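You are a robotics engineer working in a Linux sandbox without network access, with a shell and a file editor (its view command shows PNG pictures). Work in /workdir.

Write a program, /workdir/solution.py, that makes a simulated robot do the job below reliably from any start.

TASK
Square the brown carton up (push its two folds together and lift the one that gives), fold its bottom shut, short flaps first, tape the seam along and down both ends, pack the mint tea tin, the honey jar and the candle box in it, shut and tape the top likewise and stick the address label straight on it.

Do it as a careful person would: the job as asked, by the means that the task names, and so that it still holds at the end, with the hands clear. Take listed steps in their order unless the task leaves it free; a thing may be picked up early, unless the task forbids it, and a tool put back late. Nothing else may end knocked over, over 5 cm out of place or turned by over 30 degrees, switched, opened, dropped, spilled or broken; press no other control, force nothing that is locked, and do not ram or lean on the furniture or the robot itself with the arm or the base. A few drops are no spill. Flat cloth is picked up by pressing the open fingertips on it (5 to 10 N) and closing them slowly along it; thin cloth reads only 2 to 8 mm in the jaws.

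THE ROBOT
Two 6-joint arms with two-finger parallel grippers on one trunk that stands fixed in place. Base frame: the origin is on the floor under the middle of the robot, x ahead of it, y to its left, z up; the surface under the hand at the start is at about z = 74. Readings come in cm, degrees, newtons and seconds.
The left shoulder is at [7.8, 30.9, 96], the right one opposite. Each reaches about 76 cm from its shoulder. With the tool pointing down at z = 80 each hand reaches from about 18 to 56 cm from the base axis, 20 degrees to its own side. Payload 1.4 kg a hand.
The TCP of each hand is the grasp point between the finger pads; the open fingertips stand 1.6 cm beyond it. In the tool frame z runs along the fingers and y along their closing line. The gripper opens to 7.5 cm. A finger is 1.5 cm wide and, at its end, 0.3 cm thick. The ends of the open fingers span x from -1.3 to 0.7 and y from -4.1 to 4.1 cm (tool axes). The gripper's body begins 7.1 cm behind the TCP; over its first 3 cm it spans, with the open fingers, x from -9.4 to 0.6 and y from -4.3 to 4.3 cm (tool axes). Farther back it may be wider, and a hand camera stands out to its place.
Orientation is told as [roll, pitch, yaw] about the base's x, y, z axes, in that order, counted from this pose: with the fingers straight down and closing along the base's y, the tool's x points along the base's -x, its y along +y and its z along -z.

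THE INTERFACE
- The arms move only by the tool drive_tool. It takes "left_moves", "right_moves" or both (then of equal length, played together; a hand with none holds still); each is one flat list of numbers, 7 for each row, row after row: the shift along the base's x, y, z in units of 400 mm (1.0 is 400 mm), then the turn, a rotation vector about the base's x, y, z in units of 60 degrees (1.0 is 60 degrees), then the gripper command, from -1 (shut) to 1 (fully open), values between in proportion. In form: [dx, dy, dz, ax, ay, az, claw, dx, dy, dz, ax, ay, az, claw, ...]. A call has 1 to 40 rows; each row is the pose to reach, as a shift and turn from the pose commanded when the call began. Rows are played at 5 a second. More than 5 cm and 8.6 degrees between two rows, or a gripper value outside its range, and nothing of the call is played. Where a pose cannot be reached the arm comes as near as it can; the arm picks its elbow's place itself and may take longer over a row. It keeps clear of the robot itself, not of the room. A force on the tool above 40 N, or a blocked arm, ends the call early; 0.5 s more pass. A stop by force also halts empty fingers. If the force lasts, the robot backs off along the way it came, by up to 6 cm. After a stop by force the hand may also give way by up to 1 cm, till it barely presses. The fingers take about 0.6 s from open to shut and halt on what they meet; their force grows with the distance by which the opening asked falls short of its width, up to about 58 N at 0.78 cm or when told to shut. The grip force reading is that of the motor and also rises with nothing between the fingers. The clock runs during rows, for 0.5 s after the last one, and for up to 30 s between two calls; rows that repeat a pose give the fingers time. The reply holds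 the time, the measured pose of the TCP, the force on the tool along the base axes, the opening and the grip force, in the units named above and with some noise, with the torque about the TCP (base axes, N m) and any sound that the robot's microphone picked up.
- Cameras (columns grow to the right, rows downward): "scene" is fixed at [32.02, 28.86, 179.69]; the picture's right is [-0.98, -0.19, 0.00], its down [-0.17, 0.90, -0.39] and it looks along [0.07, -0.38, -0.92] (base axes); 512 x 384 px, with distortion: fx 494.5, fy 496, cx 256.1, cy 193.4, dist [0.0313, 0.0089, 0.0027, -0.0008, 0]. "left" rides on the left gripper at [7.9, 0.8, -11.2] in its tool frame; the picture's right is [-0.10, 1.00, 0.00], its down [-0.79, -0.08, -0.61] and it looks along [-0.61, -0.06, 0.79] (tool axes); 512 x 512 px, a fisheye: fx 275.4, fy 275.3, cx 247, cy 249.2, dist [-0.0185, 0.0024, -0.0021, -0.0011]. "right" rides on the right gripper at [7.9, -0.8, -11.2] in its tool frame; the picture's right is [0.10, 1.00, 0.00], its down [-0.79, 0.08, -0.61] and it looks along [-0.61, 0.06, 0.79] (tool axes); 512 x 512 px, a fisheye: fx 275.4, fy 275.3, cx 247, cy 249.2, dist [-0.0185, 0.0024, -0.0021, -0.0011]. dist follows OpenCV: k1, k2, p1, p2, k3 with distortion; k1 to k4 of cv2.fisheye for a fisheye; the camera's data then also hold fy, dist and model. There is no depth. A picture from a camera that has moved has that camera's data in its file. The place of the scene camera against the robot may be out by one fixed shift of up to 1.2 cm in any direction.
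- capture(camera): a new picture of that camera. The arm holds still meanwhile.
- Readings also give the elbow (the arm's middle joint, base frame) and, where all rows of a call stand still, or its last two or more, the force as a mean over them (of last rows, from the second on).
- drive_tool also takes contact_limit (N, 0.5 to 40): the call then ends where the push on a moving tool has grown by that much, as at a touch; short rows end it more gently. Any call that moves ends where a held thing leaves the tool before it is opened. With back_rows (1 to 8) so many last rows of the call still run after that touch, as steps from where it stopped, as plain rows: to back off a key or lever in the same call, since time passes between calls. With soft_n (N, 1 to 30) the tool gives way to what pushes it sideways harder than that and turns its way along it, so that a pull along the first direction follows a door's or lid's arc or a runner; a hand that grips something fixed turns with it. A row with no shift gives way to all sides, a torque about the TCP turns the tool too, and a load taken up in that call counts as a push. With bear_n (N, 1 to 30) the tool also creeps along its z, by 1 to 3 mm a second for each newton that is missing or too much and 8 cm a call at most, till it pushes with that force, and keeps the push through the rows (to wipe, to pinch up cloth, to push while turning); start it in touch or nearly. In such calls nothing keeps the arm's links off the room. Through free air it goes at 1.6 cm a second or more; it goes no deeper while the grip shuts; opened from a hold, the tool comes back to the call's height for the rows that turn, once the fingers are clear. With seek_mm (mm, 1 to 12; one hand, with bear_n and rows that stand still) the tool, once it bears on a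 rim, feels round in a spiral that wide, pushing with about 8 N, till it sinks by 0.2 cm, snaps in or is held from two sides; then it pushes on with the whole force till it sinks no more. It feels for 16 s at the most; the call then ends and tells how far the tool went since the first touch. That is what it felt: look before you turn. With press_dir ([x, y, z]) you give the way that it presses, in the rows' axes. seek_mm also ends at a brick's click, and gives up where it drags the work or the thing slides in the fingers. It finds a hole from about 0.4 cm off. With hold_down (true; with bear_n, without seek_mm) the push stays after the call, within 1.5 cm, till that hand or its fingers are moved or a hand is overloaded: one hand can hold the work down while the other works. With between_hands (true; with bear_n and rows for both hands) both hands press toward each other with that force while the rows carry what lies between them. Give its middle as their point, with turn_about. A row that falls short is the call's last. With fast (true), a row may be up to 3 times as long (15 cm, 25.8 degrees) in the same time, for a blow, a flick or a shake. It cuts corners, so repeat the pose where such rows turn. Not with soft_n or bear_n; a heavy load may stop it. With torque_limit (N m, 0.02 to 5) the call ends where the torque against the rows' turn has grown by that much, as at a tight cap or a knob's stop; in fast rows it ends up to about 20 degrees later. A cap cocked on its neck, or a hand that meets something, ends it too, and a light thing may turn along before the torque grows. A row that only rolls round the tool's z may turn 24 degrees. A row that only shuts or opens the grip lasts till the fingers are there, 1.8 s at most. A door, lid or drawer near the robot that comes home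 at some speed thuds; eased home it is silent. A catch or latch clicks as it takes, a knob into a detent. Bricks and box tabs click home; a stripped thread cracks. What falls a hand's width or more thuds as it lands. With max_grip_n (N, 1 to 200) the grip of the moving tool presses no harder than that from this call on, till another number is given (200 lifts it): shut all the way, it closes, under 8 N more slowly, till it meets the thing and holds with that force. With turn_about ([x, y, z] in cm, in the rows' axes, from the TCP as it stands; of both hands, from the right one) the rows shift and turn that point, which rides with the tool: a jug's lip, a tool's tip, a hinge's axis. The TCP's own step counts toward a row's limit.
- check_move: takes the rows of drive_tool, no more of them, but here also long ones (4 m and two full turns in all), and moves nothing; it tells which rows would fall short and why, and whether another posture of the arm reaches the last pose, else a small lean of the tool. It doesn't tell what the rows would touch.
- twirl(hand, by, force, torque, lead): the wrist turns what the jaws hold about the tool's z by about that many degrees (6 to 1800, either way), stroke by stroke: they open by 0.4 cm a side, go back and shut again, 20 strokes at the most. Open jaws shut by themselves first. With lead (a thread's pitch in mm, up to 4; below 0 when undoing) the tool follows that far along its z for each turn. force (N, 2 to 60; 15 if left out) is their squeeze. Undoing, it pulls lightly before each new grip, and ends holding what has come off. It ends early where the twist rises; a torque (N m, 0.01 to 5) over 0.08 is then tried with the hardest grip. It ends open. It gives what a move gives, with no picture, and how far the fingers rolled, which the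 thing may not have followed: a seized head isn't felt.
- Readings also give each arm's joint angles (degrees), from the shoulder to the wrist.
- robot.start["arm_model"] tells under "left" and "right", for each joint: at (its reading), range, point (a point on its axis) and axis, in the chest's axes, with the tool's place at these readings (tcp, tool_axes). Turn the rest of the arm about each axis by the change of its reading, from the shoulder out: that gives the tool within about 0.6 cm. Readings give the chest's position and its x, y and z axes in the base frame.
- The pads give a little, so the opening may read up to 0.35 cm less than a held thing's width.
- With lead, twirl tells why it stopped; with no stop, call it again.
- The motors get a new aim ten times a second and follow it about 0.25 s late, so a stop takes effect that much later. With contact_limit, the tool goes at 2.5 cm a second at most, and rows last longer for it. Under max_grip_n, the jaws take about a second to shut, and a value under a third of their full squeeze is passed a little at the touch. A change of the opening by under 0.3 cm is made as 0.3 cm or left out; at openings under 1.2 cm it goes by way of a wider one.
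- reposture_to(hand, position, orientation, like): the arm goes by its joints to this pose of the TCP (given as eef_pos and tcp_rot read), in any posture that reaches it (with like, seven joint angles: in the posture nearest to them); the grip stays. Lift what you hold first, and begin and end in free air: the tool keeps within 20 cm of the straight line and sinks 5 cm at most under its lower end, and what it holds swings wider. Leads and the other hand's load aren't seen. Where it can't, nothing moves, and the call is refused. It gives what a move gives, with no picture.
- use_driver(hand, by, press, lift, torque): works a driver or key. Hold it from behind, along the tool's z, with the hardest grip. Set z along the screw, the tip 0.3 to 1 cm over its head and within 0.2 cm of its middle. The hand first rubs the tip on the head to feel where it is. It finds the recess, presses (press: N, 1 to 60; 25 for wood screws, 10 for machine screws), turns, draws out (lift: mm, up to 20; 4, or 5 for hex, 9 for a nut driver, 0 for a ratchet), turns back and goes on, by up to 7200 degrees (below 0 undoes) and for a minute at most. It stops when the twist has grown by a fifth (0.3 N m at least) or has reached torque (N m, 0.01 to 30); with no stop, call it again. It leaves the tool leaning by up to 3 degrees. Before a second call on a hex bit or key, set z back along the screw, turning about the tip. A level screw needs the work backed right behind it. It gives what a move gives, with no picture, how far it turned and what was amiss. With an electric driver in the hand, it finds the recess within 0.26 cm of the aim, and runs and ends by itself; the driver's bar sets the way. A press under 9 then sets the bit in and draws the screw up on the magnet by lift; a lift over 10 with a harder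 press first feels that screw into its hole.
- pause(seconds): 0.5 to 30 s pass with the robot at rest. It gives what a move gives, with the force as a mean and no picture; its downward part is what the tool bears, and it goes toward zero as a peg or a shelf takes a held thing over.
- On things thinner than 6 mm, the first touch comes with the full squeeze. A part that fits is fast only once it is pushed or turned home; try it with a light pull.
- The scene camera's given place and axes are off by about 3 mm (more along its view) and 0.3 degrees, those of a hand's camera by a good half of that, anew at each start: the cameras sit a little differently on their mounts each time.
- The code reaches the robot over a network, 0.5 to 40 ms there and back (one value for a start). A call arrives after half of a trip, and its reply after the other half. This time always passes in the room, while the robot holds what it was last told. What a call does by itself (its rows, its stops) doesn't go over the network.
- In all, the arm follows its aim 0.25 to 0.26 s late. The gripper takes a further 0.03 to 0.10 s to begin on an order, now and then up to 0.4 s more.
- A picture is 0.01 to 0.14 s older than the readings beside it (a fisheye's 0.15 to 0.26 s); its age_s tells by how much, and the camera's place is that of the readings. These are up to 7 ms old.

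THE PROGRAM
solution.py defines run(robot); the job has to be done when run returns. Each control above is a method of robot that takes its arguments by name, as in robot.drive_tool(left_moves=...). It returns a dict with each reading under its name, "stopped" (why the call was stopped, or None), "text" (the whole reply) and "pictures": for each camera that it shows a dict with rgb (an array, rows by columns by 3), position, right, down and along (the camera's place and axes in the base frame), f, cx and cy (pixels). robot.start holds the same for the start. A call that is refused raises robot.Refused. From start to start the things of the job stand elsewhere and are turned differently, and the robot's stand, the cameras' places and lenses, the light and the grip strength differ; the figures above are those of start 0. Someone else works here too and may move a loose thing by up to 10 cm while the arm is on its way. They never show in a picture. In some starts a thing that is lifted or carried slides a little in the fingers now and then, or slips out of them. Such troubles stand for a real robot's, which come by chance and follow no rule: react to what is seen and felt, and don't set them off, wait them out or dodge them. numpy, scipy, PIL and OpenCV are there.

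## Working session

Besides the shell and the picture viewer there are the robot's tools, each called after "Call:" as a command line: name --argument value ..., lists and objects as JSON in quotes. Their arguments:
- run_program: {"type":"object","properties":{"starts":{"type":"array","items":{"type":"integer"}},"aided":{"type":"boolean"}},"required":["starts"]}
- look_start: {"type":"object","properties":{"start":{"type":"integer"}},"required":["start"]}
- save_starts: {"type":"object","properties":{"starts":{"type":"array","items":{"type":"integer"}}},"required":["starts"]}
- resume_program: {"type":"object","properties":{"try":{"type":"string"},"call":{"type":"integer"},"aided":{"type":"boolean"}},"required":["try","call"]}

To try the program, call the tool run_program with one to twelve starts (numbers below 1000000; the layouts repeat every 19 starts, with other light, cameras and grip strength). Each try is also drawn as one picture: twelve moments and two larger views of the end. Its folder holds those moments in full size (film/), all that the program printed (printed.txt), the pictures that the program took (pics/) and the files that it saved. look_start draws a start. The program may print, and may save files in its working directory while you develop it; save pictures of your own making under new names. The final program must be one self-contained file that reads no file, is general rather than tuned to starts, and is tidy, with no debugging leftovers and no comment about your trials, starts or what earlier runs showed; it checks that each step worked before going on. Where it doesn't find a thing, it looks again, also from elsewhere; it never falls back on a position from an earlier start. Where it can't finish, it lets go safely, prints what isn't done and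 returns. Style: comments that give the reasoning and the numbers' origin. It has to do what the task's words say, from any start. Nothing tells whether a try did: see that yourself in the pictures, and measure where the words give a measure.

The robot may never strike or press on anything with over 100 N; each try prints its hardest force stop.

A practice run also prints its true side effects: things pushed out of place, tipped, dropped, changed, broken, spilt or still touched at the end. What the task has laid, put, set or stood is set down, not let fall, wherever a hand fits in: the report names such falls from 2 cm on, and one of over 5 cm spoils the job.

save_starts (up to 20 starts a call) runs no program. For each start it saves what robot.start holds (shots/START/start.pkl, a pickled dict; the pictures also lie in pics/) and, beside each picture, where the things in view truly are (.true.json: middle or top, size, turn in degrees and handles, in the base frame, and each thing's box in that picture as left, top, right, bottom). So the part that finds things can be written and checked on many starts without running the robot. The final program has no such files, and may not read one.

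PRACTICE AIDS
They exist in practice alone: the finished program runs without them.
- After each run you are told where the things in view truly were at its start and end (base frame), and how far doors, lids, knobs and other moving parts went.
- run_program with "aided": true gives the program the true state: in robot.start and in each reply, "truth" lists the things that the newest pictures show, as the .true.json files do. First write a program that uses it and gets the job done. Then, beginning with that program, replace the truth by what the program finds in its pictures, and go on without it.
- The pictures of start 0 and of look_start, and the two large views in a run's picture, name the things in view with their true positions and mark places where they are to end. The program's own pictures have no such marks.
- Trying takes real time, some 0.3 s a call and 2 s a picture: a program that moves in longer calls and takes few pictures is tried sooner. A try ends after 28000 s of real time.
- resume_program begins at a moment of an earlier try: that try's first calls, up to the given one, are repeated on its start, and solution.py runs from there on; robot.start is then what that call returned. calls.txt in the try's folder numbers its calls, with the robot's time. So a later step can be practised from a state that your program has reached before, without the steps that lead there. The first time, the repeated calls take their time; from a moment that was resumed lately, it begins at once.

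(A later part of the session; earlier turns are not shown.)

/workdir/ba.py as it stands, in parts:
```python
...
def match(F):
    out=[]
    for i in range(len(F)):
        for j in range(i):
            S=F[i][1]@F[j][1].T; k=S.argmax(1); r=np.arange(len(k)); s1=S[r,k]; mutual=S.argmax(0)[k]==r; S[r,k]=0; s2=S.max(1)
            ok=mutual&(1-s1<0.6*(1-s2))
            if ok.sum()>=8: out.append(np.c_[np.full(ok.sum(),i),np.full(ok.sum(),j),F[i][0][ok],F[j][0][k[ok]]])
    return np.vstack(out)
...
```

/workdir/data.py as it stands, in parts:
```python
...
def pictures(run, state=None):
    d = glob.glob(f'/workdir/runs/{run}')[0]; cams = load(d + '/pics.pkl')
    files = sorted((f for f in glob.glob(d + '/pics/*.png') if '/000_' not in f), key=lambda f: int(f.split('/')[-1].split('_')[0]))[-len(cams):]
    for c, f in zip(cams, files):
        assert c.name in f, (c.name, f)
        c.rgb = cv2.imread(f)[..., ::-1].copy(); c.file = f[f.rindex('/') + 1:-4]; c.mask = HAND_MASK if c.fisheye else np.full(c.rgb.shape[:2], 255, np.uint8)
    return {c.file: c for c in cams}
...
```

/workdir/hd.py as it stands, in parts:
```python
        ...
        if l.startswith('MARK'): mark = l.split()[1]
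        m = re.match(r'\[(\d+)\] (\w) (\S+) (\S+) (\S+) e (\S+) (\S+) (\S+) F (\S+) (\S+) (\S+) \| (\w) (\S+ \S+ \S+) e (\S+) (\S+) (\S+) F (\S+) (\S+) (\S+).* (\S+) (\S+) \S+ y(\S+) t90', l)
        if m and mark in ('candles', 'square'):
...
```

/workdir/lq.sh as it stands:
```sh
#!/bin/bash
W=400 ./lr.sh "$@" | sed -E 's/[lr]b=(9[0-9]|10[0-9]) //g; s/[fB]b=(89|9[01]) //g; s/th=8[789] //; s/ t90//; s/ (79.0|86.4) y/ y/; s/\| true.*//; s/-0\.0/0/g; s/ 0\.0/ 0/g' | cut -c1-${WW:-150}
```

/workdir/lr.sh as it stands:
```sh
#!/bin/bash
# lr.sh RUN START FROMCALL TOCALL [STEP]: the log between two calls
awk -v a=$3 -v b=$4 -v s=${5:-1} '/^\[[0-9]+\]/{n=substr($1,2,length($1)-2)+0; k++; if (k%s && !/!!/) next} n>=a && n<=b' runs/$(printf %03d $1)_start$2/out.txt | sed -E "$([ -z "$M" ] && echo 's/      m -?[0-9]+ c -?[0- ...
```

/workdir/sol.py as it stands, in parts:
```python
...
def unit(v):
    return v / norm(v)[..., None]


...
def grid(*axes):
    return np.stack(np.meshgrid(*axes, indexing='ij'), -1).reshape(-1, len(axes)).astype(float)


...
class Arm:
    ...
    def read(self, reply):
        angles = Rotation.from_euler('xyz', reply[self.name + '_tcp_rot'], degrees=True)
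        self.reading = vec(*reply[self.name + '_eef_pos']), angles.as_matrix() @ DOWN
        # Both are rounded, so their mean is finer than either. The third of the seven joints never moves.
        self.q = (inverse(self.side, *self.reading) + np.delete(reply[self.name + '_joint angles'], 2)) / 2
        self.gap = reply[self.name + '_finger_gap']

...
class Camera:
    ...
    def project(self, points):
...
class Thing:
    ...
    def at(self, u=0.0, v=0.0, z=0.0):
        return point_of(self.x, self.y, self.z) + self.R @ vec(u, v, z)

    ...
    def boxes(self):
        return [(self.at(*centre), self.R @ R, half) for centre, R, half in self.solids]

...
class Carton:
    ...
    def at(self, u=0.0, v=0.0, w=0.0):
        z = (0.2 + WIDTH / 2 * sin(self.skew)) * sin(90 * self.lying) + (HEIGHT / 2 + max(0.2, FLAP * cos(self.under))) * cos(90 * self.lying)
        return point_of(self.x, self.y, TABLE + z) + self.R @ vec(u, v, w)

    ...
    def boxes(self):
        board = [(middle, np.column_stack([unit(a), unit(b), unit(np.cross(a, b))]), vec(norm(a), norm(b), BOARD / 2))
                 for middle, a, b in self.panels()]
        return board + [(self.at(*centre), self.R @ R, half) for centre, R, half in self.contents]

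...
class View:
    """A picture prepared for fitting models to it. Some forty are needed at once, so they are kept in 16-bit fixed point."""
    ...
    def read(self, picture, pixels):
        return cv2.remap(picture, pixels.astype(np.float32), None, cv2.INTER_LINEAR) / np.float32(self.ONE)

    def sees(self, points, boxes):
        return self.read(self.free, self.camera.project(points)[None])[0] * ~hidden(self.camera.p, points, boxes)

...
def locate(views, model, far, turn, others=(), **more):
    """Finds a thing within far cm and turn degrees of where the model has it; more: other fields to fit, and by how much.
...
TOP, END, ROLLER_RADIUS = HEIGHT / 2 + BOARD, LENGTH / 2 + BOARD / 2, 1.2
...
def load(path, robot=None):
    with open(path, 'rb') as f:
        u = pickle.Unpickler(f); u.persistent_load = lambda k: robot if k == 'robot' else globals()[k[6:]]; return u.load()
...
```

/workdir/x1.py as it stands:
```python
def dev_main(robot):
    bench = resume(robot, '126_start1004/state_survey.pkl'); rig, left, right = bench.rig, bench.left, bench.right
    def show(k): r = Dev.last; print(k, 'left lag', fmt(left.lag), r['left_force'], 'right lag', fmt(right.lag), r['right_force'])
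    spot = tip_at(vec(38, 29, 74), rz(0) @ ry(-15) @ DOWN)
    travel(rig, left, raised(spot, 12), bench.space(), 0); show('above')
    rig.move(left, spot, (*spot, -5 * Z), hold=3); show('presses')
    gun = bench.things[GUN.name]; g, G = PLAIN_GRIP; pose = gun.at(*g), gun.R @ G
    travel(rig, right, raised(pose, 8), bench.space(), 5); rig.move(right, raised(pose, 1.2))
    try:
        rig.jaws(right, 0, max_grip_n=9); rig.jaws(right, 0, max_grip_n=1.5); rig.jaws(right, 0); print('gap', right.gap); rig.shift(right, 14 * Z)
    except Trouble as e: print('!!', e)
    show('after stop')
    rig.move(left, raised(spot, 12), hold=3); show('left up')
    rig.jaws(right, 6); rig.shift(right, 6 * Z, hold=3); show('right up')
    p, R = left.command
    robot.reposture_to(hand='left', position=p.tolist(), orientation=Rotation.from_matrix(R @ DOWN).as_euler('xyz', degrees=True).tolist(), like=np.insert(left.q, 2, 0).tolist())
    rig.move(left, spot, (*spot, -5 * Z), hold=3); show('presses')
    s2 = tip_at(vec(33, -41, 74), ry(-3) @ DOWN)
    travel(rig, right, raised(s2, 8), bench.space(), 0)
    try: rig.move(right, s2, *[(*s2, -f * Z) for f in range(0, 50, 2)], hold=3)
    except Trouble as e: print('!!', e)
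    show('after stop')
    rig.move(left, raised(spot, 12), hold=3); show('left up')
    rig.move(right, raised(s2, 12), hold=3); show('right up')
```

```bash
cd /workdir && cat p/j_flaps.py p/l_pack.py; sed -n 290,303p p/c_plan.py
```

```text
# ---------------------------------------------------------------- the flaps

# The force near a flap's edge after 0, 15, 30 and 45 degrees of bend. A long crease that is new is stiff until it breaks.
SHORT_CREASE, LONG_CREASE, NEW_CREASE = (0, 3.5, 3.5, 3.5), (0, 1.7, 3.3, 5), (0, 5.5, 3.5, 3.5)
HOLD = 12              # pressed down this hard, the carton stays put under those forces: the table's friction is 0.4
FIRM_HOLD = 16         # on a flap that slopes, the fingertip needs more so as not to slide


def rest_angle(held):
    """Where a flap comes to rest after it has been held at this angle for some seconds, as measured."""
    return 0.62 * held - 3.5 * np.sign(held)


def push_flaps(bench, jobs, holding=None, avoid=None):
    """Pushes flaps round their hinges with the fingertips, which stay there. Returns their ways back.

    jobs: {arm: (flap, angle, offset along its hinge)}. holding: the force with which the other hand presses the carton down,
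    or 0 if it grips it. avoid: {arm: more boxes to keep clear of at the end}.
    """
    rig, carton = bench.rig, bench.carton
    way = {arm: np.sign(to - getattr(carton, name)) for arm, (name, to, _) in jobs.items()}

    def angle(arm, share):
        name, to, _ = jobs[arm]
        return np.interp(share, (0, 1), (getattr(carton, name) - 18 * way[arm], to))

    def moved(arm, share):
        return max(0, (angle(arm, share) - getattr(carton, jobs[arm][0])) * way[arm])

    def state(share):
        return replace(carton, **{name: getattr(carton, name) + moved(arm, share) * way[arm] for arm, (name, _, _) in jobs.items()})

    def point(arm, share):
        name, _, offset = jobs[arm]
        hinge, out, fold = carton.flap(name, angle(arm, share))
        # A flap that leans toward the finger is met by its edge. Outward, the finger leaps ahead when the crease breaks.
        radius = FLAP - np.interp(angle(arm, share) * way[arm], (-55, -20, 5, 40), (0.4, 1.7, 1.7, 1.7 if way[arm] > 0 else 2.7))
        return hinge + out * radius - fold * 0.4 * way[arm] + unit(carton.wall(name)[1]) * offset

    def force(arm, share):
        name = jobs[arm][0]
        crease = SHORT_CREASE if name in SHORT else NEW_CREASE if carton.under and abs(getattr(carton, name)) < 6 else LONG_CREASE
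        return carton.flap(name, angle(arm, share))[2] * way[arm] * np.interp(moved(arm, share), (0, 15, 30, 45), crease)

    def space_at(arm, share):
        return bench.space('carton').plus(work=state(share).boxes() + [PLATFORM_BERTH, *(avoid or {}).get(arm, [])] * (share == 1))

    span = max(abs(angle(arm, 1) - angle(arm, 0)) for arm in jobs)
    keys = np.linspace(0, 1, 2 + int(span / 40)).tolist()
    poses = plan_tips(rig, {arm: lambda share, arm=arm: point(arm, share) for arm in jobs}, keys, space_at,
                      pressing=[arm for arm in jobs if abs(angle(arm, 1) - 90) < 20])
    starts = {arm: backed(poses[arm](0), 2.5) for arm in jobs}
    bring(rig, {arm: start if arm.solve(*start)[1] > 1 else poses[arm](0) for arm, start in starts.items()}, bench.space(), 0)
    for arm in jobs:
        rig.settle(arm)
    # A finger that falls behind slides toward the hinge and shoves the carton away, so they go in short steps.
    shares = np.linspace(0, 1, int(span / 2.2))
    paths = {arm: [(*poses[arm](share), force(arm, share)) for share in shares] for arm in jobs}
    if holding is not None:
        paths[rig.other(arm)] = [(*rig.other(arm).goal, -force(arm, share) * (1, 1, 0) - holding * Z) for share in shares]
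    rig.follow(paths, steer=list(jobs if holding else paths))
    bench.note(state(1))
    ways_back = {}
    for arm, (name, to, _) in jobs.items():
        free = np.interp(rest_angle(to) * way[arm] - 15, (angle(arm, 0) * way[arm], to * way[arm]), (0, 1))
        ways_back[arm] = [poses[arm](share) for share in np.linspace(1, free, 8)]
    return ways_back


def let_flaps_go(bench, ways_back, names):
    """Waits until the creases have set, and takes the fingers back as the flaps spring after them."""
    bench.rig.robot.pause(seconds=8)
    for arm in ways_back:
        arm.trim = np.zeros(6)
    bench.rig.follow(ways_back)
    bench.note(replace(bench.carton, **{name: rest_angle(getattr(bench.carton, name)) for name in names}))
    for arm in ways_back:
        back_off(bench.rig, arm, bench.space(), 3)


def inspect(bench, names, *arms):
    """Looks at the carton and measures the angles of these flaps."""
    carton = bench.look(bench.carton, *arms, aim=True, skew=3)
    for name in names:
        angle, score = flap_angle(bench.views, carton, name, -75, 125)
        print(f'  FLAPS {name} {angle:.0f} ({score:.2f}) | true', flaps_text())  # DEV
        if score > 0.22 and (name in LONG or min(carton.near, carton.far) < 25):
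            carton = replace(carton, **{name: angle})
    return bench.note(carton)


def bend_until(bench, names, angle, done):
    """Bends opposite flaps until done(angles) says that they stand right. Both at once, so that the light carton stays put."""
    arms = bench.rig.arms if names == SHORT else bench.rig.arms[::-1]
    for tries_left in (3, 2, 1, 0):
        if done(vec(*[getattr(bench.carton, name) for name in names])).all():
            return
        if not tries_left:
            raise Trouble(f'the {" and ".join(names)} flaps do not stay as they are bent')
        let_flaps_go(bench, push_flaps(bench, {arm: (name, angle, 0) for arm, name in zip(arms, names)}), names)
        inspect(bench, names, *arms)


def fold_short_top_flaps(bench):
    """The goods keep the left flap from being bent far enough to stay, so the left hand holds it. Returns a function that lets go."""
    rig, left, right = bench.rig, bench.left, bench.right
    covering = [replace(bench.carton, near=angle).boxes()[6] for angle in (50, 70, 90)]
    back = push_flaps(bench, {left: ('left', 100, 4.5), right: ('right', 156, 2)}, avoid={left: covering})
    rig.move(left, (*left.goal, -FIRM_HOLD * Z))
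    let_flaps_go(bench, {right: back[right]}, ['right'])
    if inspect(bench, ['right'], right).right < 87:
        let_flaps_go(bench, push_flaps(bench, {right: ('right', 162, 2)}, FIRM_HOLD), ['right'])
        if inspect(bench, ['right'], right).right < 85:
            raise Trouble('the right flap does not stay down')

    def let_go():
        left.trim = np.zeros(6)
        rig.move(left, backed(left.goal, 5))
        bench.note(replace(bench.carton, left=90))

    return let_go


def fold_shut(bench, fold_short_flaps):
    """Folds all four flaps. The long ones spring back halfway, and are pressed down as they are taped.

    fold_short_flaps(bench) leaves the left hand holding the carton, and returns a function that lets go.
    """
    rig, carton = bench.rig, bench.carton
    if min(carton.near, carton.far) > 35:
        return
    # Each is pushed close to the hand that holds the carton, or it swings round that hand.
    offset = -0.5 if carton.under else 2
    first, second = jobs = [(bench.right, ('near', 89, offset)), (bench.left, ('far', 89, offset - 4))]
    let_go = holding = None
    if max(carton.near, carton.far) < 25:
        if min(carton.left, carton.right) < 87:
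            bend_until(bench, LONG, -35, lambda angles: angles < -3)
        let_go, holding = fold_short_flaps(bench), FIRM_HOLD if carton.under else 0
    elif carton.far > carton.near:
        second, first = jobs
    # The hand that has shut one long flap holds the carton down by it while the other is shut.
    back = push_flaps(bench, dict([first]), holding)
    rig.move(first[0], (*first[0].goal, -HOLD * Z))
    if let_go:
        let_go()
    back.update(push_flaps(bench, dict([second]), HOLD))
    let_flaps_go(bench, back, LONG)
    carton = inspect(bench, LONG, *rig.arms)
    if min(carton.near, carton.far) <= 35:
        raise Trouble('the long flaps do not stay as they are bent')
# ---------------------------------------------------------------- packing

GOODS = (TIN, JAR, CANDLES)
TRAY_FLOOR, CARTON_FLOOR = 0.6, 0.75      # above the table
# For each good: its size, the turn after which it looks the same, and the ranges of u and v for its middle in the carton.
# The right end stays free, so that the flap there can be bent in far enough to stay down.
PACKING = {TIN.name: ((5, 5, 6.8), 90, (-7.6, -7), (2.8, 4)), JAR.name: ((5, 5, 6.4), 1, (-7.5, -6.2), (-4, -2.8)),
           CANDLES.name: ((9, 4.6, 5), 180, (-0.8, 0.8), (-4, 4))}


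def packing_place(bench, arm):
    """A hand can reach straight down only near its shoulder. The flaps are spread, but must leave it a way to the goods."""
    room = [rectangle(0, 0, 0, LENGTH, WIDTH, 4), rectangle(0, 0, 8, LENGTH + 6, WIDTH + 6, 4)]
    return bench.best_place(bench.carton, (37, -13 if arm is bench.left else -22, -56), (1.5, 2, 4), balls(np.vstack(room)[:, 0], 3),
                            lambda places: 2 * np.maximum(norm(places[:, :2] - shoulder(arm.side)[:2]) - 54, 0) ** 2)


def plan_packing(bench, arm, carton, good):
    """A cost, the grip in the good's frame, and the tool's pose and the good's place as it is set down in the carton."""
    size, period, u_range, v_range = PACKING[good.name]
    size, gap, space = vec(*size), size[1] + 1, bench.space(good.name, 'carton').plus(carton.boxes())
    shell = grid([-1, 0, 1], [-1, 0, 1], [0.3, 0.65, 1]) * size * (0.5, 0.5, 1) * ((0.8, 0.8, 1) if period == 1 else 1)

    def poses(x):
        """x: the grip's turn, lean, depth and offset; the good's turn in the carton, its two tilts and its place."""
        turn, lean, depth, offset, final, tilt_u, tilt_v, u, v = x.T
        G = rz(np.round(turn / period) * period) @ ry(lean) @ DOWN
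        g = point_of(offset, 0, size[2] - depth) - G @ TIP
        final = np.round(final / min(period, 90)) * min(period, 90)
        R = carton.R @ rx(tilt_u) @ ry(tilt_v) @ rz(final)
        foot = carton.at() + point_of(u, v, 0) @ carton.R.T
        foot[:, 2] = TABLE + CARTON_FLOOR - (grid([-1, 1], [-1, 1], [0]) * size / 2 @ R.transpose(0, 2, 1))[..., 2].min(1)
        return (g, G), (foot, R), final

    def cost(x):
        (g, G), (foot, R), _ = poses(x)
        points = foot[:, None] + shell @ R.transpose(0, 2, 1)
        total = (x[:, 1] / 50) ** 2 + 2 * (2.2 - x[:, 2]) + (x[:, 3] / 2) ** 2 + (x[:, 5] ** 2 + x[:, 6] ** 2) / 100
        u, v, _ = ((points - carton.at()) @ carton.R).T
        total += 9 * np.maximum(np.maximum(u - 3.3, abs(v) + 0.5 - WIDTH / 2).max(0), 0) ** 2 + 99 * (abs(v).max(0) > WIDTH / 2)
        take, leave = (good.at(0, 0, TRAY_FLOOR) + g @ good.R.T, good.R @ G), (foot + apply(R, g), R @ G)
        total += sum(strain(arm.solve(*pose)[1]) for pose in (take, raised(take, 7), leave, raised(leave, 4))) / 2
        best = np.argsort(total)[:300]
        total[best] += 9 * np.maximum(1.2 - box_distance(points[best], space.things).min(1), 0) ** 2 - 999
        for pose, wider in (leave, 0), (raised(leave, 3), 0), (take, 1), (raised(take, 3.5), 1), (raised(take, 7.5), 1):
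            total = posture_cost(arm, *pose, gap + wider, space, total, room=1.5, keep=200)
        return total + 999

    slack = (size[0] - 5) / 2
    x, least = search(cost, (-180, -45, 1.3, -slack, -180, -15, -15, u_range[0], v_range[0]),
                      (180, 45, 2.2, slack, 180, 15, 15, u_range[1], v_range[1]), 8000, 6)
    cost(x[None]); print('  pack', good.name, arm.name, x, '%.0f' % least)  # DEV
    (g, G), (foot, R), final = poses(x[None])
    place = replace(good, x=foot[0, 0], y=foot[0, 1], yaw=carton.yaw + final[0], z=TABLE + CARTON_FLOOR - TRAY_FLOOR)
    return least, (g[0] + TRAY_FLOOR * Z, G[0]), (foot[0] + R[0] @ g[0], R[0] @ G[0]), place


def way_out(bench, arm, pose, up, gap, name):
    """Poses from a set-down to above the flaps. The higher the hand is, the more it may swing. up: of the good, in the tool frame."""
    stages, space = [], bench.space(name).beside(bench.rig.other(arm))
    for height in range(3, 19, 3):
        swing = RANDOM.random((400, 1)) * ((height - 3) / 15) ** 0.7
        rotations = turned(RANDOM.normal(0, 30, (400, 3)) * swing) @ pose[1]
        positions = pose[0] + Z * height + RANDOM.normal(0, (4, 4, 0), (400, 3)) * swing
        stages.append((positions, rotations, 10 * (1 - (rotations @ up)[:, 2]), space))
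    return thread(arm, stages, gap, 6, 200)[0]


def put_in(bench, arm, name):
    rig, size = bench.rig, vec(*PACKING[name][0])
    gap, plan = size[1] + 1, []

    def grip(good):
        cost, *plan[:] = plan_packing(bench, arm, bench.carton, good)
        if cost > 45 + 30 * bench.failures:
            raise Trouble(f'the {arm.name} hand cannot set the {name} into the carton')
        return plan[0]

    filling = grid(np.linspace(-1, 1, int(size[0] / 2)), [-1, 1], [0, 0.5, 1]) * (size - 2) * (0.5, 0.5, 1) + (1 + TRAY_FLOOR) * Z
    park(rig, rig.other(arm), bench.space())
    pick_up(bench, arm, name, grip, (gap + 1, size[1] - 0.05), 20, balls(filling, 1.15), (2, filling.mean(0)))
    (_, G), leave, place = plan
    way = way_out(bench, arm, leave, G[2], gap, name)
    travel(rig, arm, way[-1], bench.space(name), upright=G[2])
    rig.settle(arm)
    if not stands_at(bench.carton, bench.look(bench.carton, arm)):
        raise Trouble('the carton has been moved')
    rig.move(arm, *way[::-1], step=1.2)
    rig.settle(arm)
    rig.move(arm, leave, step=0.5, hold=2)
    arm.let_go()
    bench.note(place)
    rig.jaws(arm, gap)
    rig.move(arm, *way, step=1.5, hold=2)
    bench.look(place, arm, least=0.2)


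def pack(bench, name):
    """Packs a good with the hand that has more room for it. From then on the good counts as part of the carton."""
    def bother(choice):
        return plan_packing(bench, *choice, bench.things[name])[0] + 8 * (choice[1] is not bench.carton)

    def inside():
        u, v, _ = (bench.things[name].at() - bench.carton.at()) @ bench.carton.R
        return abs(u) < LENGTH / 2 and abs(v) < WIDTH / 2

    if bench.failures:
        bench.look(bench.things[name], bench.left, aim=True, least=0.2)
    if not inside():
        arm, place = min([(arm, place) for arm in bench.rig.arms for place in (bench.carton, packing_place(bench, arm))], key=bother)
        stand_up(bench, place, 1)
        put_in(bench, arm, name)
    if not inside():
        raise Trouble(f'the {name} is not in the carton')
    carton = bench.carton
    filling = [((centre - carton.at()) @ carton.R, carton.R.T @ R, half) for centre, R, half in bench.things.pop(name).boxes()]
    bench.note(replace(carton, contents=(*carton.contents, *filling)))
                raise


def back_off(rig, arm, space, far=6):
    """Frees a hand that may be touching something, by the short straight move that gains the most room."""
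    space = space.beside(rig.other(arm))
    if clearance(arm, arm.q, arm.grip, space) < 3:
        p, R = arm.pose
        ways = unit(RANDOM.normal(0, 0.7, (120, 3)) - R[:, 2] + Z / 2)
        postures = [np.clip(arm.solve(p + ways * far * share, np.tile(R, (120, 1, 1)))[0], Q_MIN + 3, Q_MAX - 3) for share in (0.15, 0.4, 0.7, 1)]
        best = np.argmax(sum(clearance(arm, q, arm.grip, space) - 99 * (arm.margin(q) < -9) for q in postures) - 4 * ways @ R[:, 2])
        rig.play({arm: [(arm.q, NO_FORCE)] + [(q[best], NO_FORCE) for q in postures]})
```

```bash
cd /workdir && for s in runs/130_start* runs/126_start*; do grep -a -E "TAPE (L|R) " $s/out.txt | awk -v s=${s##*/} '{n=0; for(i=3;i<=18;i++) if($i>=10) n++; printf "%s %s:%.1f ", (NR==1?s:""), $2, 1.15+0.5*n-0.25} END{print ""}'; done; ./lq.sh 130 1005 440 480 | cut -c1-170
```

```text
130_start1005 L:8.9  R:5.9  L:8.9  R:8.9 
130_start1006 L:0.9  R:0.9  L:0.9  R:2.4  L:0.9  R:6.4  L:4.9  R:2.4  L:8.9  R:6.4  L:8.9  R:8.4 
130_start1007 L:6.4  R:6.4  L:8.9  R:8.9 
130_start1008 L:6.4  R:6.4  L:8.9  R:8.9 
130_start1009 L:6.4  R:6.4  L:8.9  R:8.9 
130_start1015 L:8.9  R:7.4  L:8.9  R:8.9 
130_start1018 L:6.9  R:6.9  L:8.9  R:8.9 
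130_start1019 L:6.9  R:6.9  L:8.9  R:8.9 
126_start1003 L:5.9  R:6.4  L:8.9  R:8.9 
126_start1004 L:6.9  R:6.4  L:8.9  R:8.9 



126_start1012 L:8.9  R:6.4  L:8.9  R:8.9 
126_start1014 L:6.9  R:6.4  L:8.9  R:8.9 

126_start1016 L:8.4  R:6.4  L:8.9  R:8.9 
126_start1017 L:6.4  R:6.4  L:8.9  R:8.9 

126_start1019 L:6.9  R:6.4  L:7.4  R:8.9 
[440] l 49.6 -10.9 96.6 e -0.1 0 0.2 | Bb=-18 ft=-3 Bt=2 34.7 -25.0 y-54
[442] l 49.6 -10.9 96.6 e 0 0 0.2 | Bb=-18 ft=-3 Bt=2 34.7 -25.0 y-54
[444] l 48.8 -13.3 96.1 e -0.2 0.1 -0.7 | r 39.6 -24.2 91.7 e 0.3 0.2 -0.1 | Bb=-18 ft=-3 Bt=2 34.7 -25.0 y-54
[446] l 48.2 -13.7 96.4 e 0.2 0 0.2 | r 39.6 -24.2 91.7 e 0.3 0.2 -0.1 | Bb=-18 ft=-3 Bt=2 34.7 -25.0 y-54
[448] l 47.6 -14.1 96.6 e 0.6 0.3 -0.3 | r 39.6 -24.2 91.7 e 0.3 0.2 -0.1 | Bb=-18 ft=-3 Bt=2 34.7 -25.0 y-54
[450] l 47.0 -14.5 96.7 e 0.6 0.4 -0.4 | r 39.6 -24.2 91.7 e 0.3 0.2 -0.1 | Bb=-12 ft=-3 Bt=2 34.7 -25.0 y-54
[452] l 46.5 -14.9 96.9 e 0.5 0.2 -0.4 | r 39.6 -24.2 91.7 e 0.3 0.2 -0.1 | Bb=-3 ft=-3 Bt=2 34.7 -25.0 y-54
[454] l 45.9 -15.3 97.1 e -0.5 -0.2 -0.1 | r 39.6 -24.2 91.7 e 0.4 0.2 -0.1 | Bb=14 ft=-3 Bt=2 34.7 -25.0 y-54
[456] l 45.3 -15.7 97.1 e -0.2 0 0 | r 39.6 -24.2 91.7 e 0.4 0.2 -0.1 | Bb=17 ft=-3 Bt=2 34.7 -25.0 y-54
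[458] l 44.7 -16.1 97.1 e 0 0.1 0.1 | r 39.6 -24.2 91.7 e 0.4 0.2 -0.2 | Bb=22 ft=-3 Bt=2 34.7 -25.0 y-54
[460] l 44.2 -16.4 97.0 e 0.3 0.2 0 | r 39.6 -24.2 91.7 e 0.4 0.3 -0.1 | Bb=25 ft=-3 Bt=2 34.7 -25.0 y-54
[462] l 43.6 -16.8 96.8 e 0.5 0.2 0 | r 39.6 -24.2 91.7 e 0.4 0.3 0 | Bb=31 ft=-3 Bt=2 34.7 -25.0 y-54
[464] l 43.1 -17.2 96.5 e 0.5 0.2 -0.1 | r 39.6 -24.2 91.7 e 0.4 0.3 0 | Bb=39 ft=-3 Bt=2 34.7 -25.0 y-54
[466] l 42.6 -17.5 96.2 e 0.1 -0.2 0.1 | r 39.6 -24.2 91.7 e 0.4 0.2 -0.1 | Bb=50 ft=-3 Bt=2 34.7 -25.0 y-54
[468] l 42.1 -17.9 95.7 e -3.7 -1.9 1.1 | r 39.6 -24.2 91.7 e 0.5 0.3 -0.1 | Bb=37 ft=-4 Bt=4 34.9 -24.9 y-54
  !! RETRY the left hand is held up ['fold_bottom', 'fold_shut', 'push_flaps', 'follow']
[470] l 40.4 -18.0 99.9 e 0.2 -0.1 0 | Bb=23 ft=-5 Bt=4 34.9 -24.9 y-54
[472] r 39.4 -24.5 95.5 e 0.2 0.1 0.4 | fb=53 Bb=23 35.3 -24.9 y-53
[474] l 40.8 -15.6 102.9 e 0.1 -0.1 0.1 | fb=53 Bb=23 35.3 -24.9 y-53
[476] l 28.6 45.4 104.0 e 0.2 0 0.1 | fb=53 Bb=23 35.3 -24.9 y-53
[478] r 28.0 -45.0 103.8 e 0.1 0 -0.1 | fb=53 Bb=23 35.3 -24.9 y-53
[480] l 39.9 -8.5 104.3 e -0.2 -0.2 -0.1 | Bb=23 fb=53 Bt=2 35.3 -24.9 y-53
```

```bash
cd /workdir && awk '/^\[[0-9]+\]/{n=$1} /TAPE|RETRY/{print n, $0}' runs/130_start1006/out.txt | cut -c1-130; ls runs/130_start1006/pics | awk -F_ '$1>=765 && $1<=810' | grep png | tr '\n' ' '; ls runs/130_start1006/pics | head -5; cat mont.py
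```

```text
[522]   !! RETRY stopped in row 5 (right hand): the held thing left the tool; the commanded pose is now the measured one ['<lambda
[545]   TAPE L 0 0 0 1 1 0 0 0 0 0 0 0 0 0 0 0 [0.3 1.  0. ]
[545]   TAPE R 0 0 0 0 0 0 0 0 0 0 0 0 0 0 0 0 [0. 0. 1.]
[545]   TAPE left end 0 0 1 1 [1. 1. 0.]
[552]   !! RETRY the right arm cannot reach [ 32. -61.  84.] ['<lambda>', 'tape_seam', 'take_gun', 'pick_up', 'approach', 'bring',
[575]   TAPE L 2 2 2 2 2 2 2 3 3 3 3 3 3 3 3 3 [1. 1. 0.]
[575]   TAPE R 21 15 12 8 0 0 0 0 0 0 0 0 0 0 0 0 [0. 0. 1.]
[575]   TAPE left end 2 2 2 2 [1. 1. 0.]
[778]   TAPE L 0 0 2 3 0 0 0 0 0 0 0 0 0 0 0 0 [0.2 1.  0. ]
[778]   TAPE R 24 21 21 20 21 20 19 21 21 20 12 1 0 0 0 0 [0. 0. 1.]
[778]   TAPE left end 0 2 3 0 [0.8 1.  0. ]
[778]   !! RETRY the carton's left end is not taped ['<lambda>', 'tape_seam', 'check_tape']
[800]   TAPE L 17 16 14 14 13 12 11 10 9 8 6 6 5 4 3 3 [1. 1. 0.]
[800]   TAPE R 9 7 0 2 9 8 4 0 0 5 6 7 9 15 18 14 [0. 0. 1.]
[800]   TAPE left end 16 14 14 13 [1. 1. 0.]
[800]   TAPE right end 7 0 2 9 [0. 0. 1.]
[1035]   TAPE L 74 73 74 73 75 75 74 74 74 72 57 13 13 14 16 17 [1. 1. 0.]
[1035]   TAPE R 26 30 30 30 29 33 35 36 40 36 20 2 0 1 0 1 [0. 0. 1.]
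[1035]   TAPE left end 73 74 73 75 [1. 1. 0.]
[1035]   TAPE right end 30 30 30 29 [0. 0. 1.]
[1035]   TAPE seam 66 68 70 70 70 72 71 71 73 72 73 73 74 73 74 75 74 75 74 73 68 [1. 1. 1.]
[1786]   TAPE L 76 73 72 74 74 71 70 71 68 71 69 68 67 65 65 64 [0.1 1.  0. ]
[1786]   TAPE R 24 0 53 62 62 64 61 65 61 66 67 68 71 66 66 67 [0. 0. 1.]
[1786]   TAPE left end 73 72 74 74 [0. 1. 0.]
[1786]   TAPE right end 0 53 62 62 [0. 0. 1.]
[1786]   TAPE seam 67 65 69 69 69 71 70 71 72 73 73 73 72 73 75 74 74 73 74 73 64 [1. 1. 1.]
[1848]   !! RETRY stopped in row 8 (right hand): the force on the tool passed its limit at 40 N (the readings are from after the s
803_right.png 804_scene.png 000_left.json
000_left.png
000_right.json
000_right.png
000_scene.json
import sys,glob
from PIL import Image, ImageDraw
# usage: mont.py out cols scale files...   (suffix :r rotates 180)
out,cols,sc=sys.argv[1],int(sys.argv[2]),float(sys.argv[3]); fs=sys.argv[4:]
ims=[]
for f in fs:
    im=Image.open(f).convert('RGB')
    if 'left' in f.split('/')[-1] or 'right' in f.split('/')[-1]: im=im.rotate(180)
    im=im.resize((int(im.width*sc),int(im.height*sc)),Image.LANCZOS)
    ImageDraw.Draw(im).text((3,3),f.split('/')[-1][:-4],fill=(0,255,0),font_size=15); ims.append(im)
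w=max(i.width for i in ims); h=max(i.height for i in ims)
W=Image.new('RGB',(w*cols,h*((len(ims)+cols-1)//cols)))
for k,im in enumerate(ims): W.paste(im,(w*(k%cols),h*(k//cols)))
W.save(out)
```

```bash
cd /workdir && cat > q6.py <<'EOF'
import sys, glob, os
exec(open('sol.py').read())
run_ = sys.argv[1]
pics = load(f'runs/{run_}/pics.pkl')
files = sorted([f for f in glob.glob(f'runs/{run_}/pics/*.png') if not os.path.basename(f).startswith('000')], key=lambda f: int(os.path.basename(f).split('_')[0]))
print(len(pics), len(files))
for c, f in zip(pics, files):
    if int(sys.argv[2]) <= c.n <= int(sys.argv[3]): print(c.n, c.name, f)
EOF
python3 q6.py 130_start1006 765 805; python3 q6.py 130_start1006 565 577;  python3 q6.py 130_start1006 1025 1037; cat data.py | head -30
```

```text
210 210
773 left runs/130_start1006/pics/815_left.png
776 left runs/130_start1006/pics/818_left.png
779 right runs/130_start1006/pics/821_right.png
786 left runs/130_start1006/pics/829_left.png
789 right runs/130_start1006/pics/832_right.png
790 scene runs/130_start1006/pics/833_scene.png
795 left runs/130_start1006/pics/838_left.png
798 left runs/130_start1006/pics/841_left.png
801 right runs/130_start1006/pics/844_right.png
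210 210
565 scene runs/130_start1006/pics/605_scene.png
570 left runs/130_start1006/pics/610_left.png
573 left runs/130_start1006/pics/613_left.png
576 right runs/130_start1006/pics/616_right.png
210 210
1030 left runs/130_start1006/pics/1074_left.png
1033 left runs/130_start1006/pics/1077_left.png
1036 right runs/130_start1006/pics/1080_right.png
from sol import *
import glob, json
def rundir(n): return f'/workdir/runs/{79 if n < 10 else 80:03d}_start{n}'
def calib(n): return load(f'/workdir/cal/{n}.pkl')
def show(ims, cols, path='v/a.png', scale=1):
    ims = [np.clip(i, 0, 255).astype(np.uint8) for i in ims]; ims = [np.dstack([i] * 3) if i.ndim == 2 else i for i in ims]
    h, w = max(i.shape[0] for i in ims), max(i.shape[1] for i in ims); rows = -(-len(ims) // cols); out = np.zeros((rows * h, cols * w, 3), np.uint8)
    for k, i in enumerate(ims): out[k // cols * h:k // cols * h + i.shape[0], k % cols * w:k % cols * w + i.shape[1]] = i
    if scale != 1: out = cv2.resize(out, None, fx=scale, fy=scale, interpolation=cv2.INTER_AREA if scale < 1 else cv2.INTER_CUBIC)
    cv2.imwrite(path, out[..., ::-1])
def pictures(run, state=None):
    d = glob.glob(f'/workdir/runs/{run}')[0]; cams = load(d + '/pics.pkl')
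    files = sorted((f for f in glob.glob(d + '/pics/*.png') if '/000_' not in f), key=lambda f: int(f.split('/')[-1].split('_')[0]))[-len(cams):]
    for c, f in zip(cams, files):
        assert c.name in f, (c.name, f)
        c.rgb = cv2.imread(f)[..., ::-1].copy(); c.file = f[f.rindex('/') + 1:-4]; c.mask = HAND_MASK if c.fisheye else np.full(c.rgb.shape[:2], 255, np.uint8)
    return {c.file: c for c in cams}
def dots(im, c, pts, col=(0, 255, 0), k=1):
    for p in c.project(pts): cv2.circle(im, tuple(int(v) for v in (p + 0.5) * k), 2, col, -1)
    return im
```

```bash
cd /workdir && d=runs/130_start1006/pics; python3 mont.py v/a.png 3 0.75 $d/815_left.png $d/818_left.png $d/821_right.png $d/838_left.png $d/841_left.png $d/844_right.png $d/1074_left.png $d/1077_left.png $d/1080_right.png
```

```text
(no output)
```

View /workdir/v/a.png

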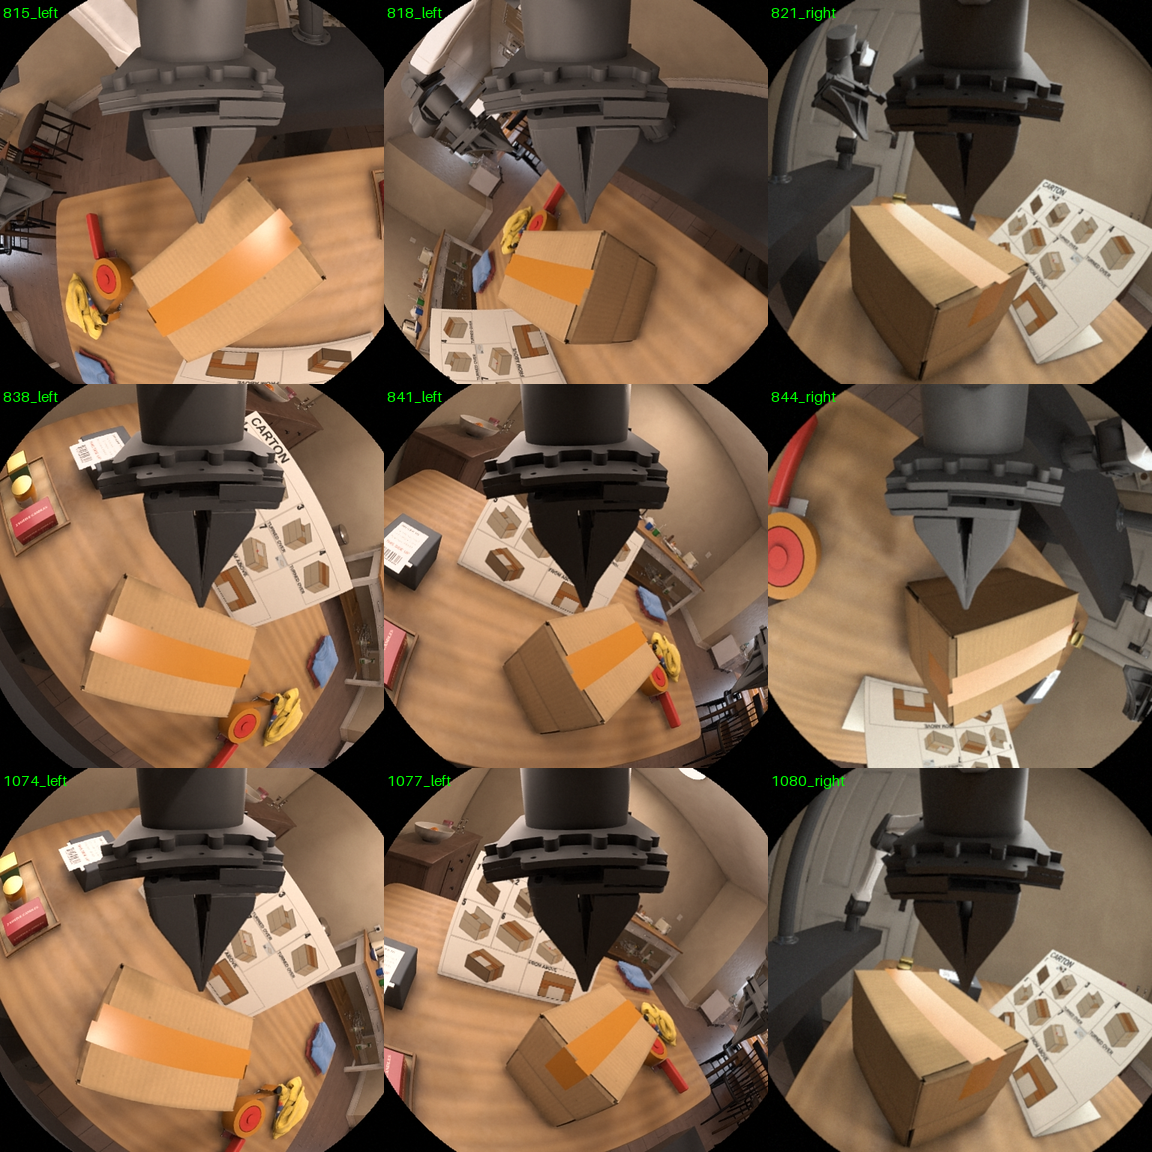

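```bash
cd /workdir && cat > q7.py <<'EOF'
from data import *
import re, sys
for d in sorted(glob.glob('runs/1[123][0-9]_start*')):
    if int(d[5:8]) < 117 or not os.path.exists(d + '/state_survey.pkl') or not os.path.exists(d + '/pics.pkl'): continue
    calls, n = [], 0
    for l in open(d + '/out.txt', errors='ignore'):
        m = re.match(r'\[(\d+)\]', l)
        if m: n = int(m[1])
        if 'TAPE L ' in l: calls.append(n)
    if not calls: continue
    bench = load(d + '/state_survey.pkl')[0]; cams = list(pictures(d[5:]).values())
    for n in calls:
        i = max(k for k, c in enumerate(cams) if c.n <= n + 1); own = cams[i - 2:i + 1]
        prev = next(c.found for c in cams[i::-1] if getattr(c, 'found', None) is not None and c.found.name == 'carton')
        carton = replace(prev, near=90, far=90)
        views = [View(c, bench.rig) for c in own]
        carton, sc = locate(views, carton, 6, 20, [])
        out = f'{d[5:]:14} {n:4} u{carton.under:2.0f} {sc:.2f}'
        for name, spots, normal in (('R', grid([END], [3.5, 3, 2.5, 2]), X), ('L', grid([-END], [3.5, 3, 2.5, 2]), -X)):
            points = np.array([[carton.at(u, v, w) for v in (-4.5, -0.8, 0.8, 4.5)] for u, w in spots])
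            for k, view in enumerate(views):
                seen = view.sees(points.reshape(-1, 3), carton.boxes()).reshape(-1, 4).min(1)
                if seen.mean() < 0.3: continue
                t = view.read(view.tint, view.camera.project(points)); s = ((t[:, [1, 2]] - t[:, [0, 3]]) @ [(0, 0.7), (1, 0), (1, 0)]).min(1)
                out += f' | {name}{k} f{unit(view.camera.p - points.mean((0, 1))) @ carton.R @ normal:.2f} c{100 * np.median(s[:, 0]):3.0f} b{100 * np.median(s[:, 1]):3.0f}'
        print(out, flush=True)
EOF
timeout 570 python3 q7.py | sed 's/_start/\//'
```

```text
117/40     660 u 0 0.40 | R2 f0.31 c 27 b -4 | L1 f0.62 c 76 b-19
117/40    1292 u90 0.30 | R2 f0.52 c  0 b -0 | L1 f0.61 c -1 b -4
117/40    1394 u90 0.31 | R2 f0.49 c -0 b -0 | L1 f0.62 c -1 b -3
117/40    1649 u90 0.45 | R2 f0.57 c 44 b-12 | L1 f0.60 c 71 b-21
117/41     662 u 0 0.42 | R2 f0.43 c 45 b-11 | L1 f0.60 c 73 b-19
117/41    1461 u90 0.15 | R2 f0.18 c -4 b -0 | L1 f0.51 c-15 b -8
117/41    1483 u90 0.34 | R2 f0.46 c 42 b-18 | L1 f0.53 c 51 b-14
117/42     746 u 0 0.39 | R2 f0.31 c 51 b-10 | L1 f0.66 c 73 b-20
117/42    1552 u90 0.19 | R2 f0.41 c-39 b -5 | L1 f0.60 c-55 b-15
117/42    1574 u90 0.33 | R2 f0.53 c 60 b-15 | L1 f0.59 c 48 b-13
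117/44     786 u 0 0.48 | R2 f0.28 c 30 b -5 | L1 f0.64 c 73 b-19
117/44    1590 u90 0.46 | R2 f0.53 c 64 b-16 | L1 f0.61 c 68 b-21
117/51     650 u 0 0.39 | R2 f0.46 c 51 b-15 | L1 f0.63 c 71 b-18
117/51    1372 u90 0.41 | R2 f0.45 c 61 b-13 | L1 f0.59 c 70 b-22
117/52     867 u 0 0.42 | R2 f0.37 c 21 b -2 | L0 f-0.06 c -5 b 17 | L1 f0.64 c 76 b-21
117/52    1604 u90 0.43 | R2 f0.55 c 48 b-13 | L1 f0.60 c 70 b-21
117/58     662 u 0 0.41 | R2 f0.33 c 35 b -7 | L0 f-0.00 c -3 b-24 | L1 f0.65 c 75 b-19
117/58    1383 u90 0.32 | R2 f0.43 c -1 b -1 | L1 f0.60 c -1 b -5
117/58    1598 u90 0.41 | R2 f0.54 c 55 b-15 | L0 f-0.07 c 10 b-12 | L1 f0.61 c 70 b-20
117/64     656 u 0 0.44 | R2 f0.32 c 22 b -0 | L1 f0.64 c 74 b-19
117/64    1385 u90 0.42 | R2 f0.51 c 52 b-14 | L0 f-0.06 c -7 b 14 | L1 f0.60 c 71 b-22
126/1003   662 u 0 0.37 | R2 f0.40 c 46 b-11 | L0 f-0.09 c  5 b -5 | L1 f0.60 c 72 b-19
126/1003  1414 u90 0.40 | R2 f0.46 c 62 b-15 | L1 f0.61 c 68 b-21
126/1004   660 u 0 0.44 | R2 f0.30 c 28 b -5 | L0 f-0.07 c-26 b 18 | L1 f0.64 c 74 b-19
126/1004  1397 u90 0.50 | R2 f0.39 c 26 b -5 | L1 f0.63 c 73 b-23
126/1012   704 u 0 0.38 | R2 f0.38 c 58 b-12 | L0 f0.01 c-10 b 19 | L1 f0.64 c 73 b-18
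126/1012  1437 u90 0.39 | R2 f0.56 c 67 b-16 | L0 f-0.12 c 38 b -9 | L1 f0.60 c 70 b-21
126/1014   642 u 0 0.40 | R2 f0.39 c 34 b -6 | L1 f0.63 c 75 b-22
126/1014  1363 u90 0.41 | R2 f0.53 c 55 b-14 | L0 f-0.08 c 17 b-10 | L1 f0.62 c 69 b-25
126/1016   666 u 0 0.46 | R2 f0.36 c 38 b -8 | L0 f-0.02 c-13 b 19 | L1 f0.61 c 75 b-19
126/1016  1405 u90 0.42 | R2 f0.50 c 45 b-11 | L0 f-0.10 c 49 b-13 | L1 f0.60 c 70 b-24
126/1017   690 u 0 0.35 | R2 f0.28 c 18 b -1 | L0 f-0.04 c -7 b -2 | L1 f0.63 c 73 b-19
126/1017  1492 u90 0.43 | R2 f0.54 c 64 b-16 | L1 f0.60 c 67 b-21
126/1019   662 u 0 0.46 | R2 f0.33 c 57 b-11 | L0 f-0.09 c  6 b 13 | L1 f0.63 c 73 b-18
126/1019  1707 u90 0.61 | R2 f0.51 c 65 b-16 | L1 f0.59 c 47 b-18
130/1005   769 u 0 0.33 | R2 f0.39 c 53 b-13 | L0 f-0.01 c  5 b  3 | L1 f0.62 c 75 b-20
130/1005  1539 u90 0.36 | R2 f0.59 c 67 b-17 | L1 f0.60 c 68 b-22
130/1006   545 u 0 0.30 | R2 f0.33 c -1 b -1 | L0 f0.01 c  1 b-12 | L1 f0.63 c -0 b -3
130/1006   575 u 0 0.26 | R2 f0.30 c -2 b 10 | L0 f0.02 c -1 b  3 | L1 f0.62 c -1 b -2
130/1006   778 u 0 0.37 | R2 f0.31 c 21 b -1 | L0 f-0.06 c -4 b  3 | L1 f0.64 c -1 b -1
130/1006   800 u 0 0.29 | R2 f0.27 c  0 b-17 | L0 f0.03 c-32 b 14 | L1 f0.63 c -1 b -2
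130/1006  1035 u 0 0.35 | R2 f0.34 c 30 b -7 | L0 f0.02 c-33 b  9 | L1 f0.64 c 74 b-20
130/1006  1786 u90 0.29 | R2 f0.54 c 59 b-16 | L1 f0.60 c 74 b-23
130/1007   668 u 0 0.46 | R2 f0.25 c 20 b -1 | L0 f-0.05 c-12 b 21 | L1 f0.62 c 76 b-20
130/1007  1478 u90 0.39 | R2 f0.47 c 60 b-13 | L1 f0.61 c 69 b-21
130/1008   664 u 0 0.47 | R2 f0.27 c 26 b -4 | L0 f-0.00 c-26 b 19 | L1 f0.64 c 73 b-19
130/1008  1492 u90 0.41 | R2 f0.44 c 57 b-14 | L0 f-0.11 c 14 b 17 | L1 f0.62 c 72 b-23
130/1009   664 u 0 0.43 | R2 f0.35 c 24 b -5 | L0 f-0.08 c -4 b  8 | L1 f0.62 c 76 b-20
130/1009  1413 u90 0.41 | R2 f0.54 c 47 b-11 | L1 f0.63 c 73 b-22
130/1015   678 u 0 0.40 | R2 f0.37 c 57 b-13 | L0 f-0.00 c-17 b  4 | L1 f0.63 c 76 b-21
130/1015  1454 u90 0.39 | R2 f0.51 c 60 b-15 | L1 f0.60 c 71 b-22
130/1018   666 u 0 0.41 | R2 f0.32 c 58 b-12 | L1 f0.64 c 75 b-20
130/1018  1428 u90 0.40 | R2 f0.49 c 56 b-14 | L1 f0.60 c 71 b-22
130/1019   660 u 0 0.42 | R2 f0.42 c 63 b-14 | L1 f0.63 c 74 b-19
130/1019  1401 u90 0.40 | R2 f0.59 c 70 b-18 | L1 f0.57 c 71 b-22
```

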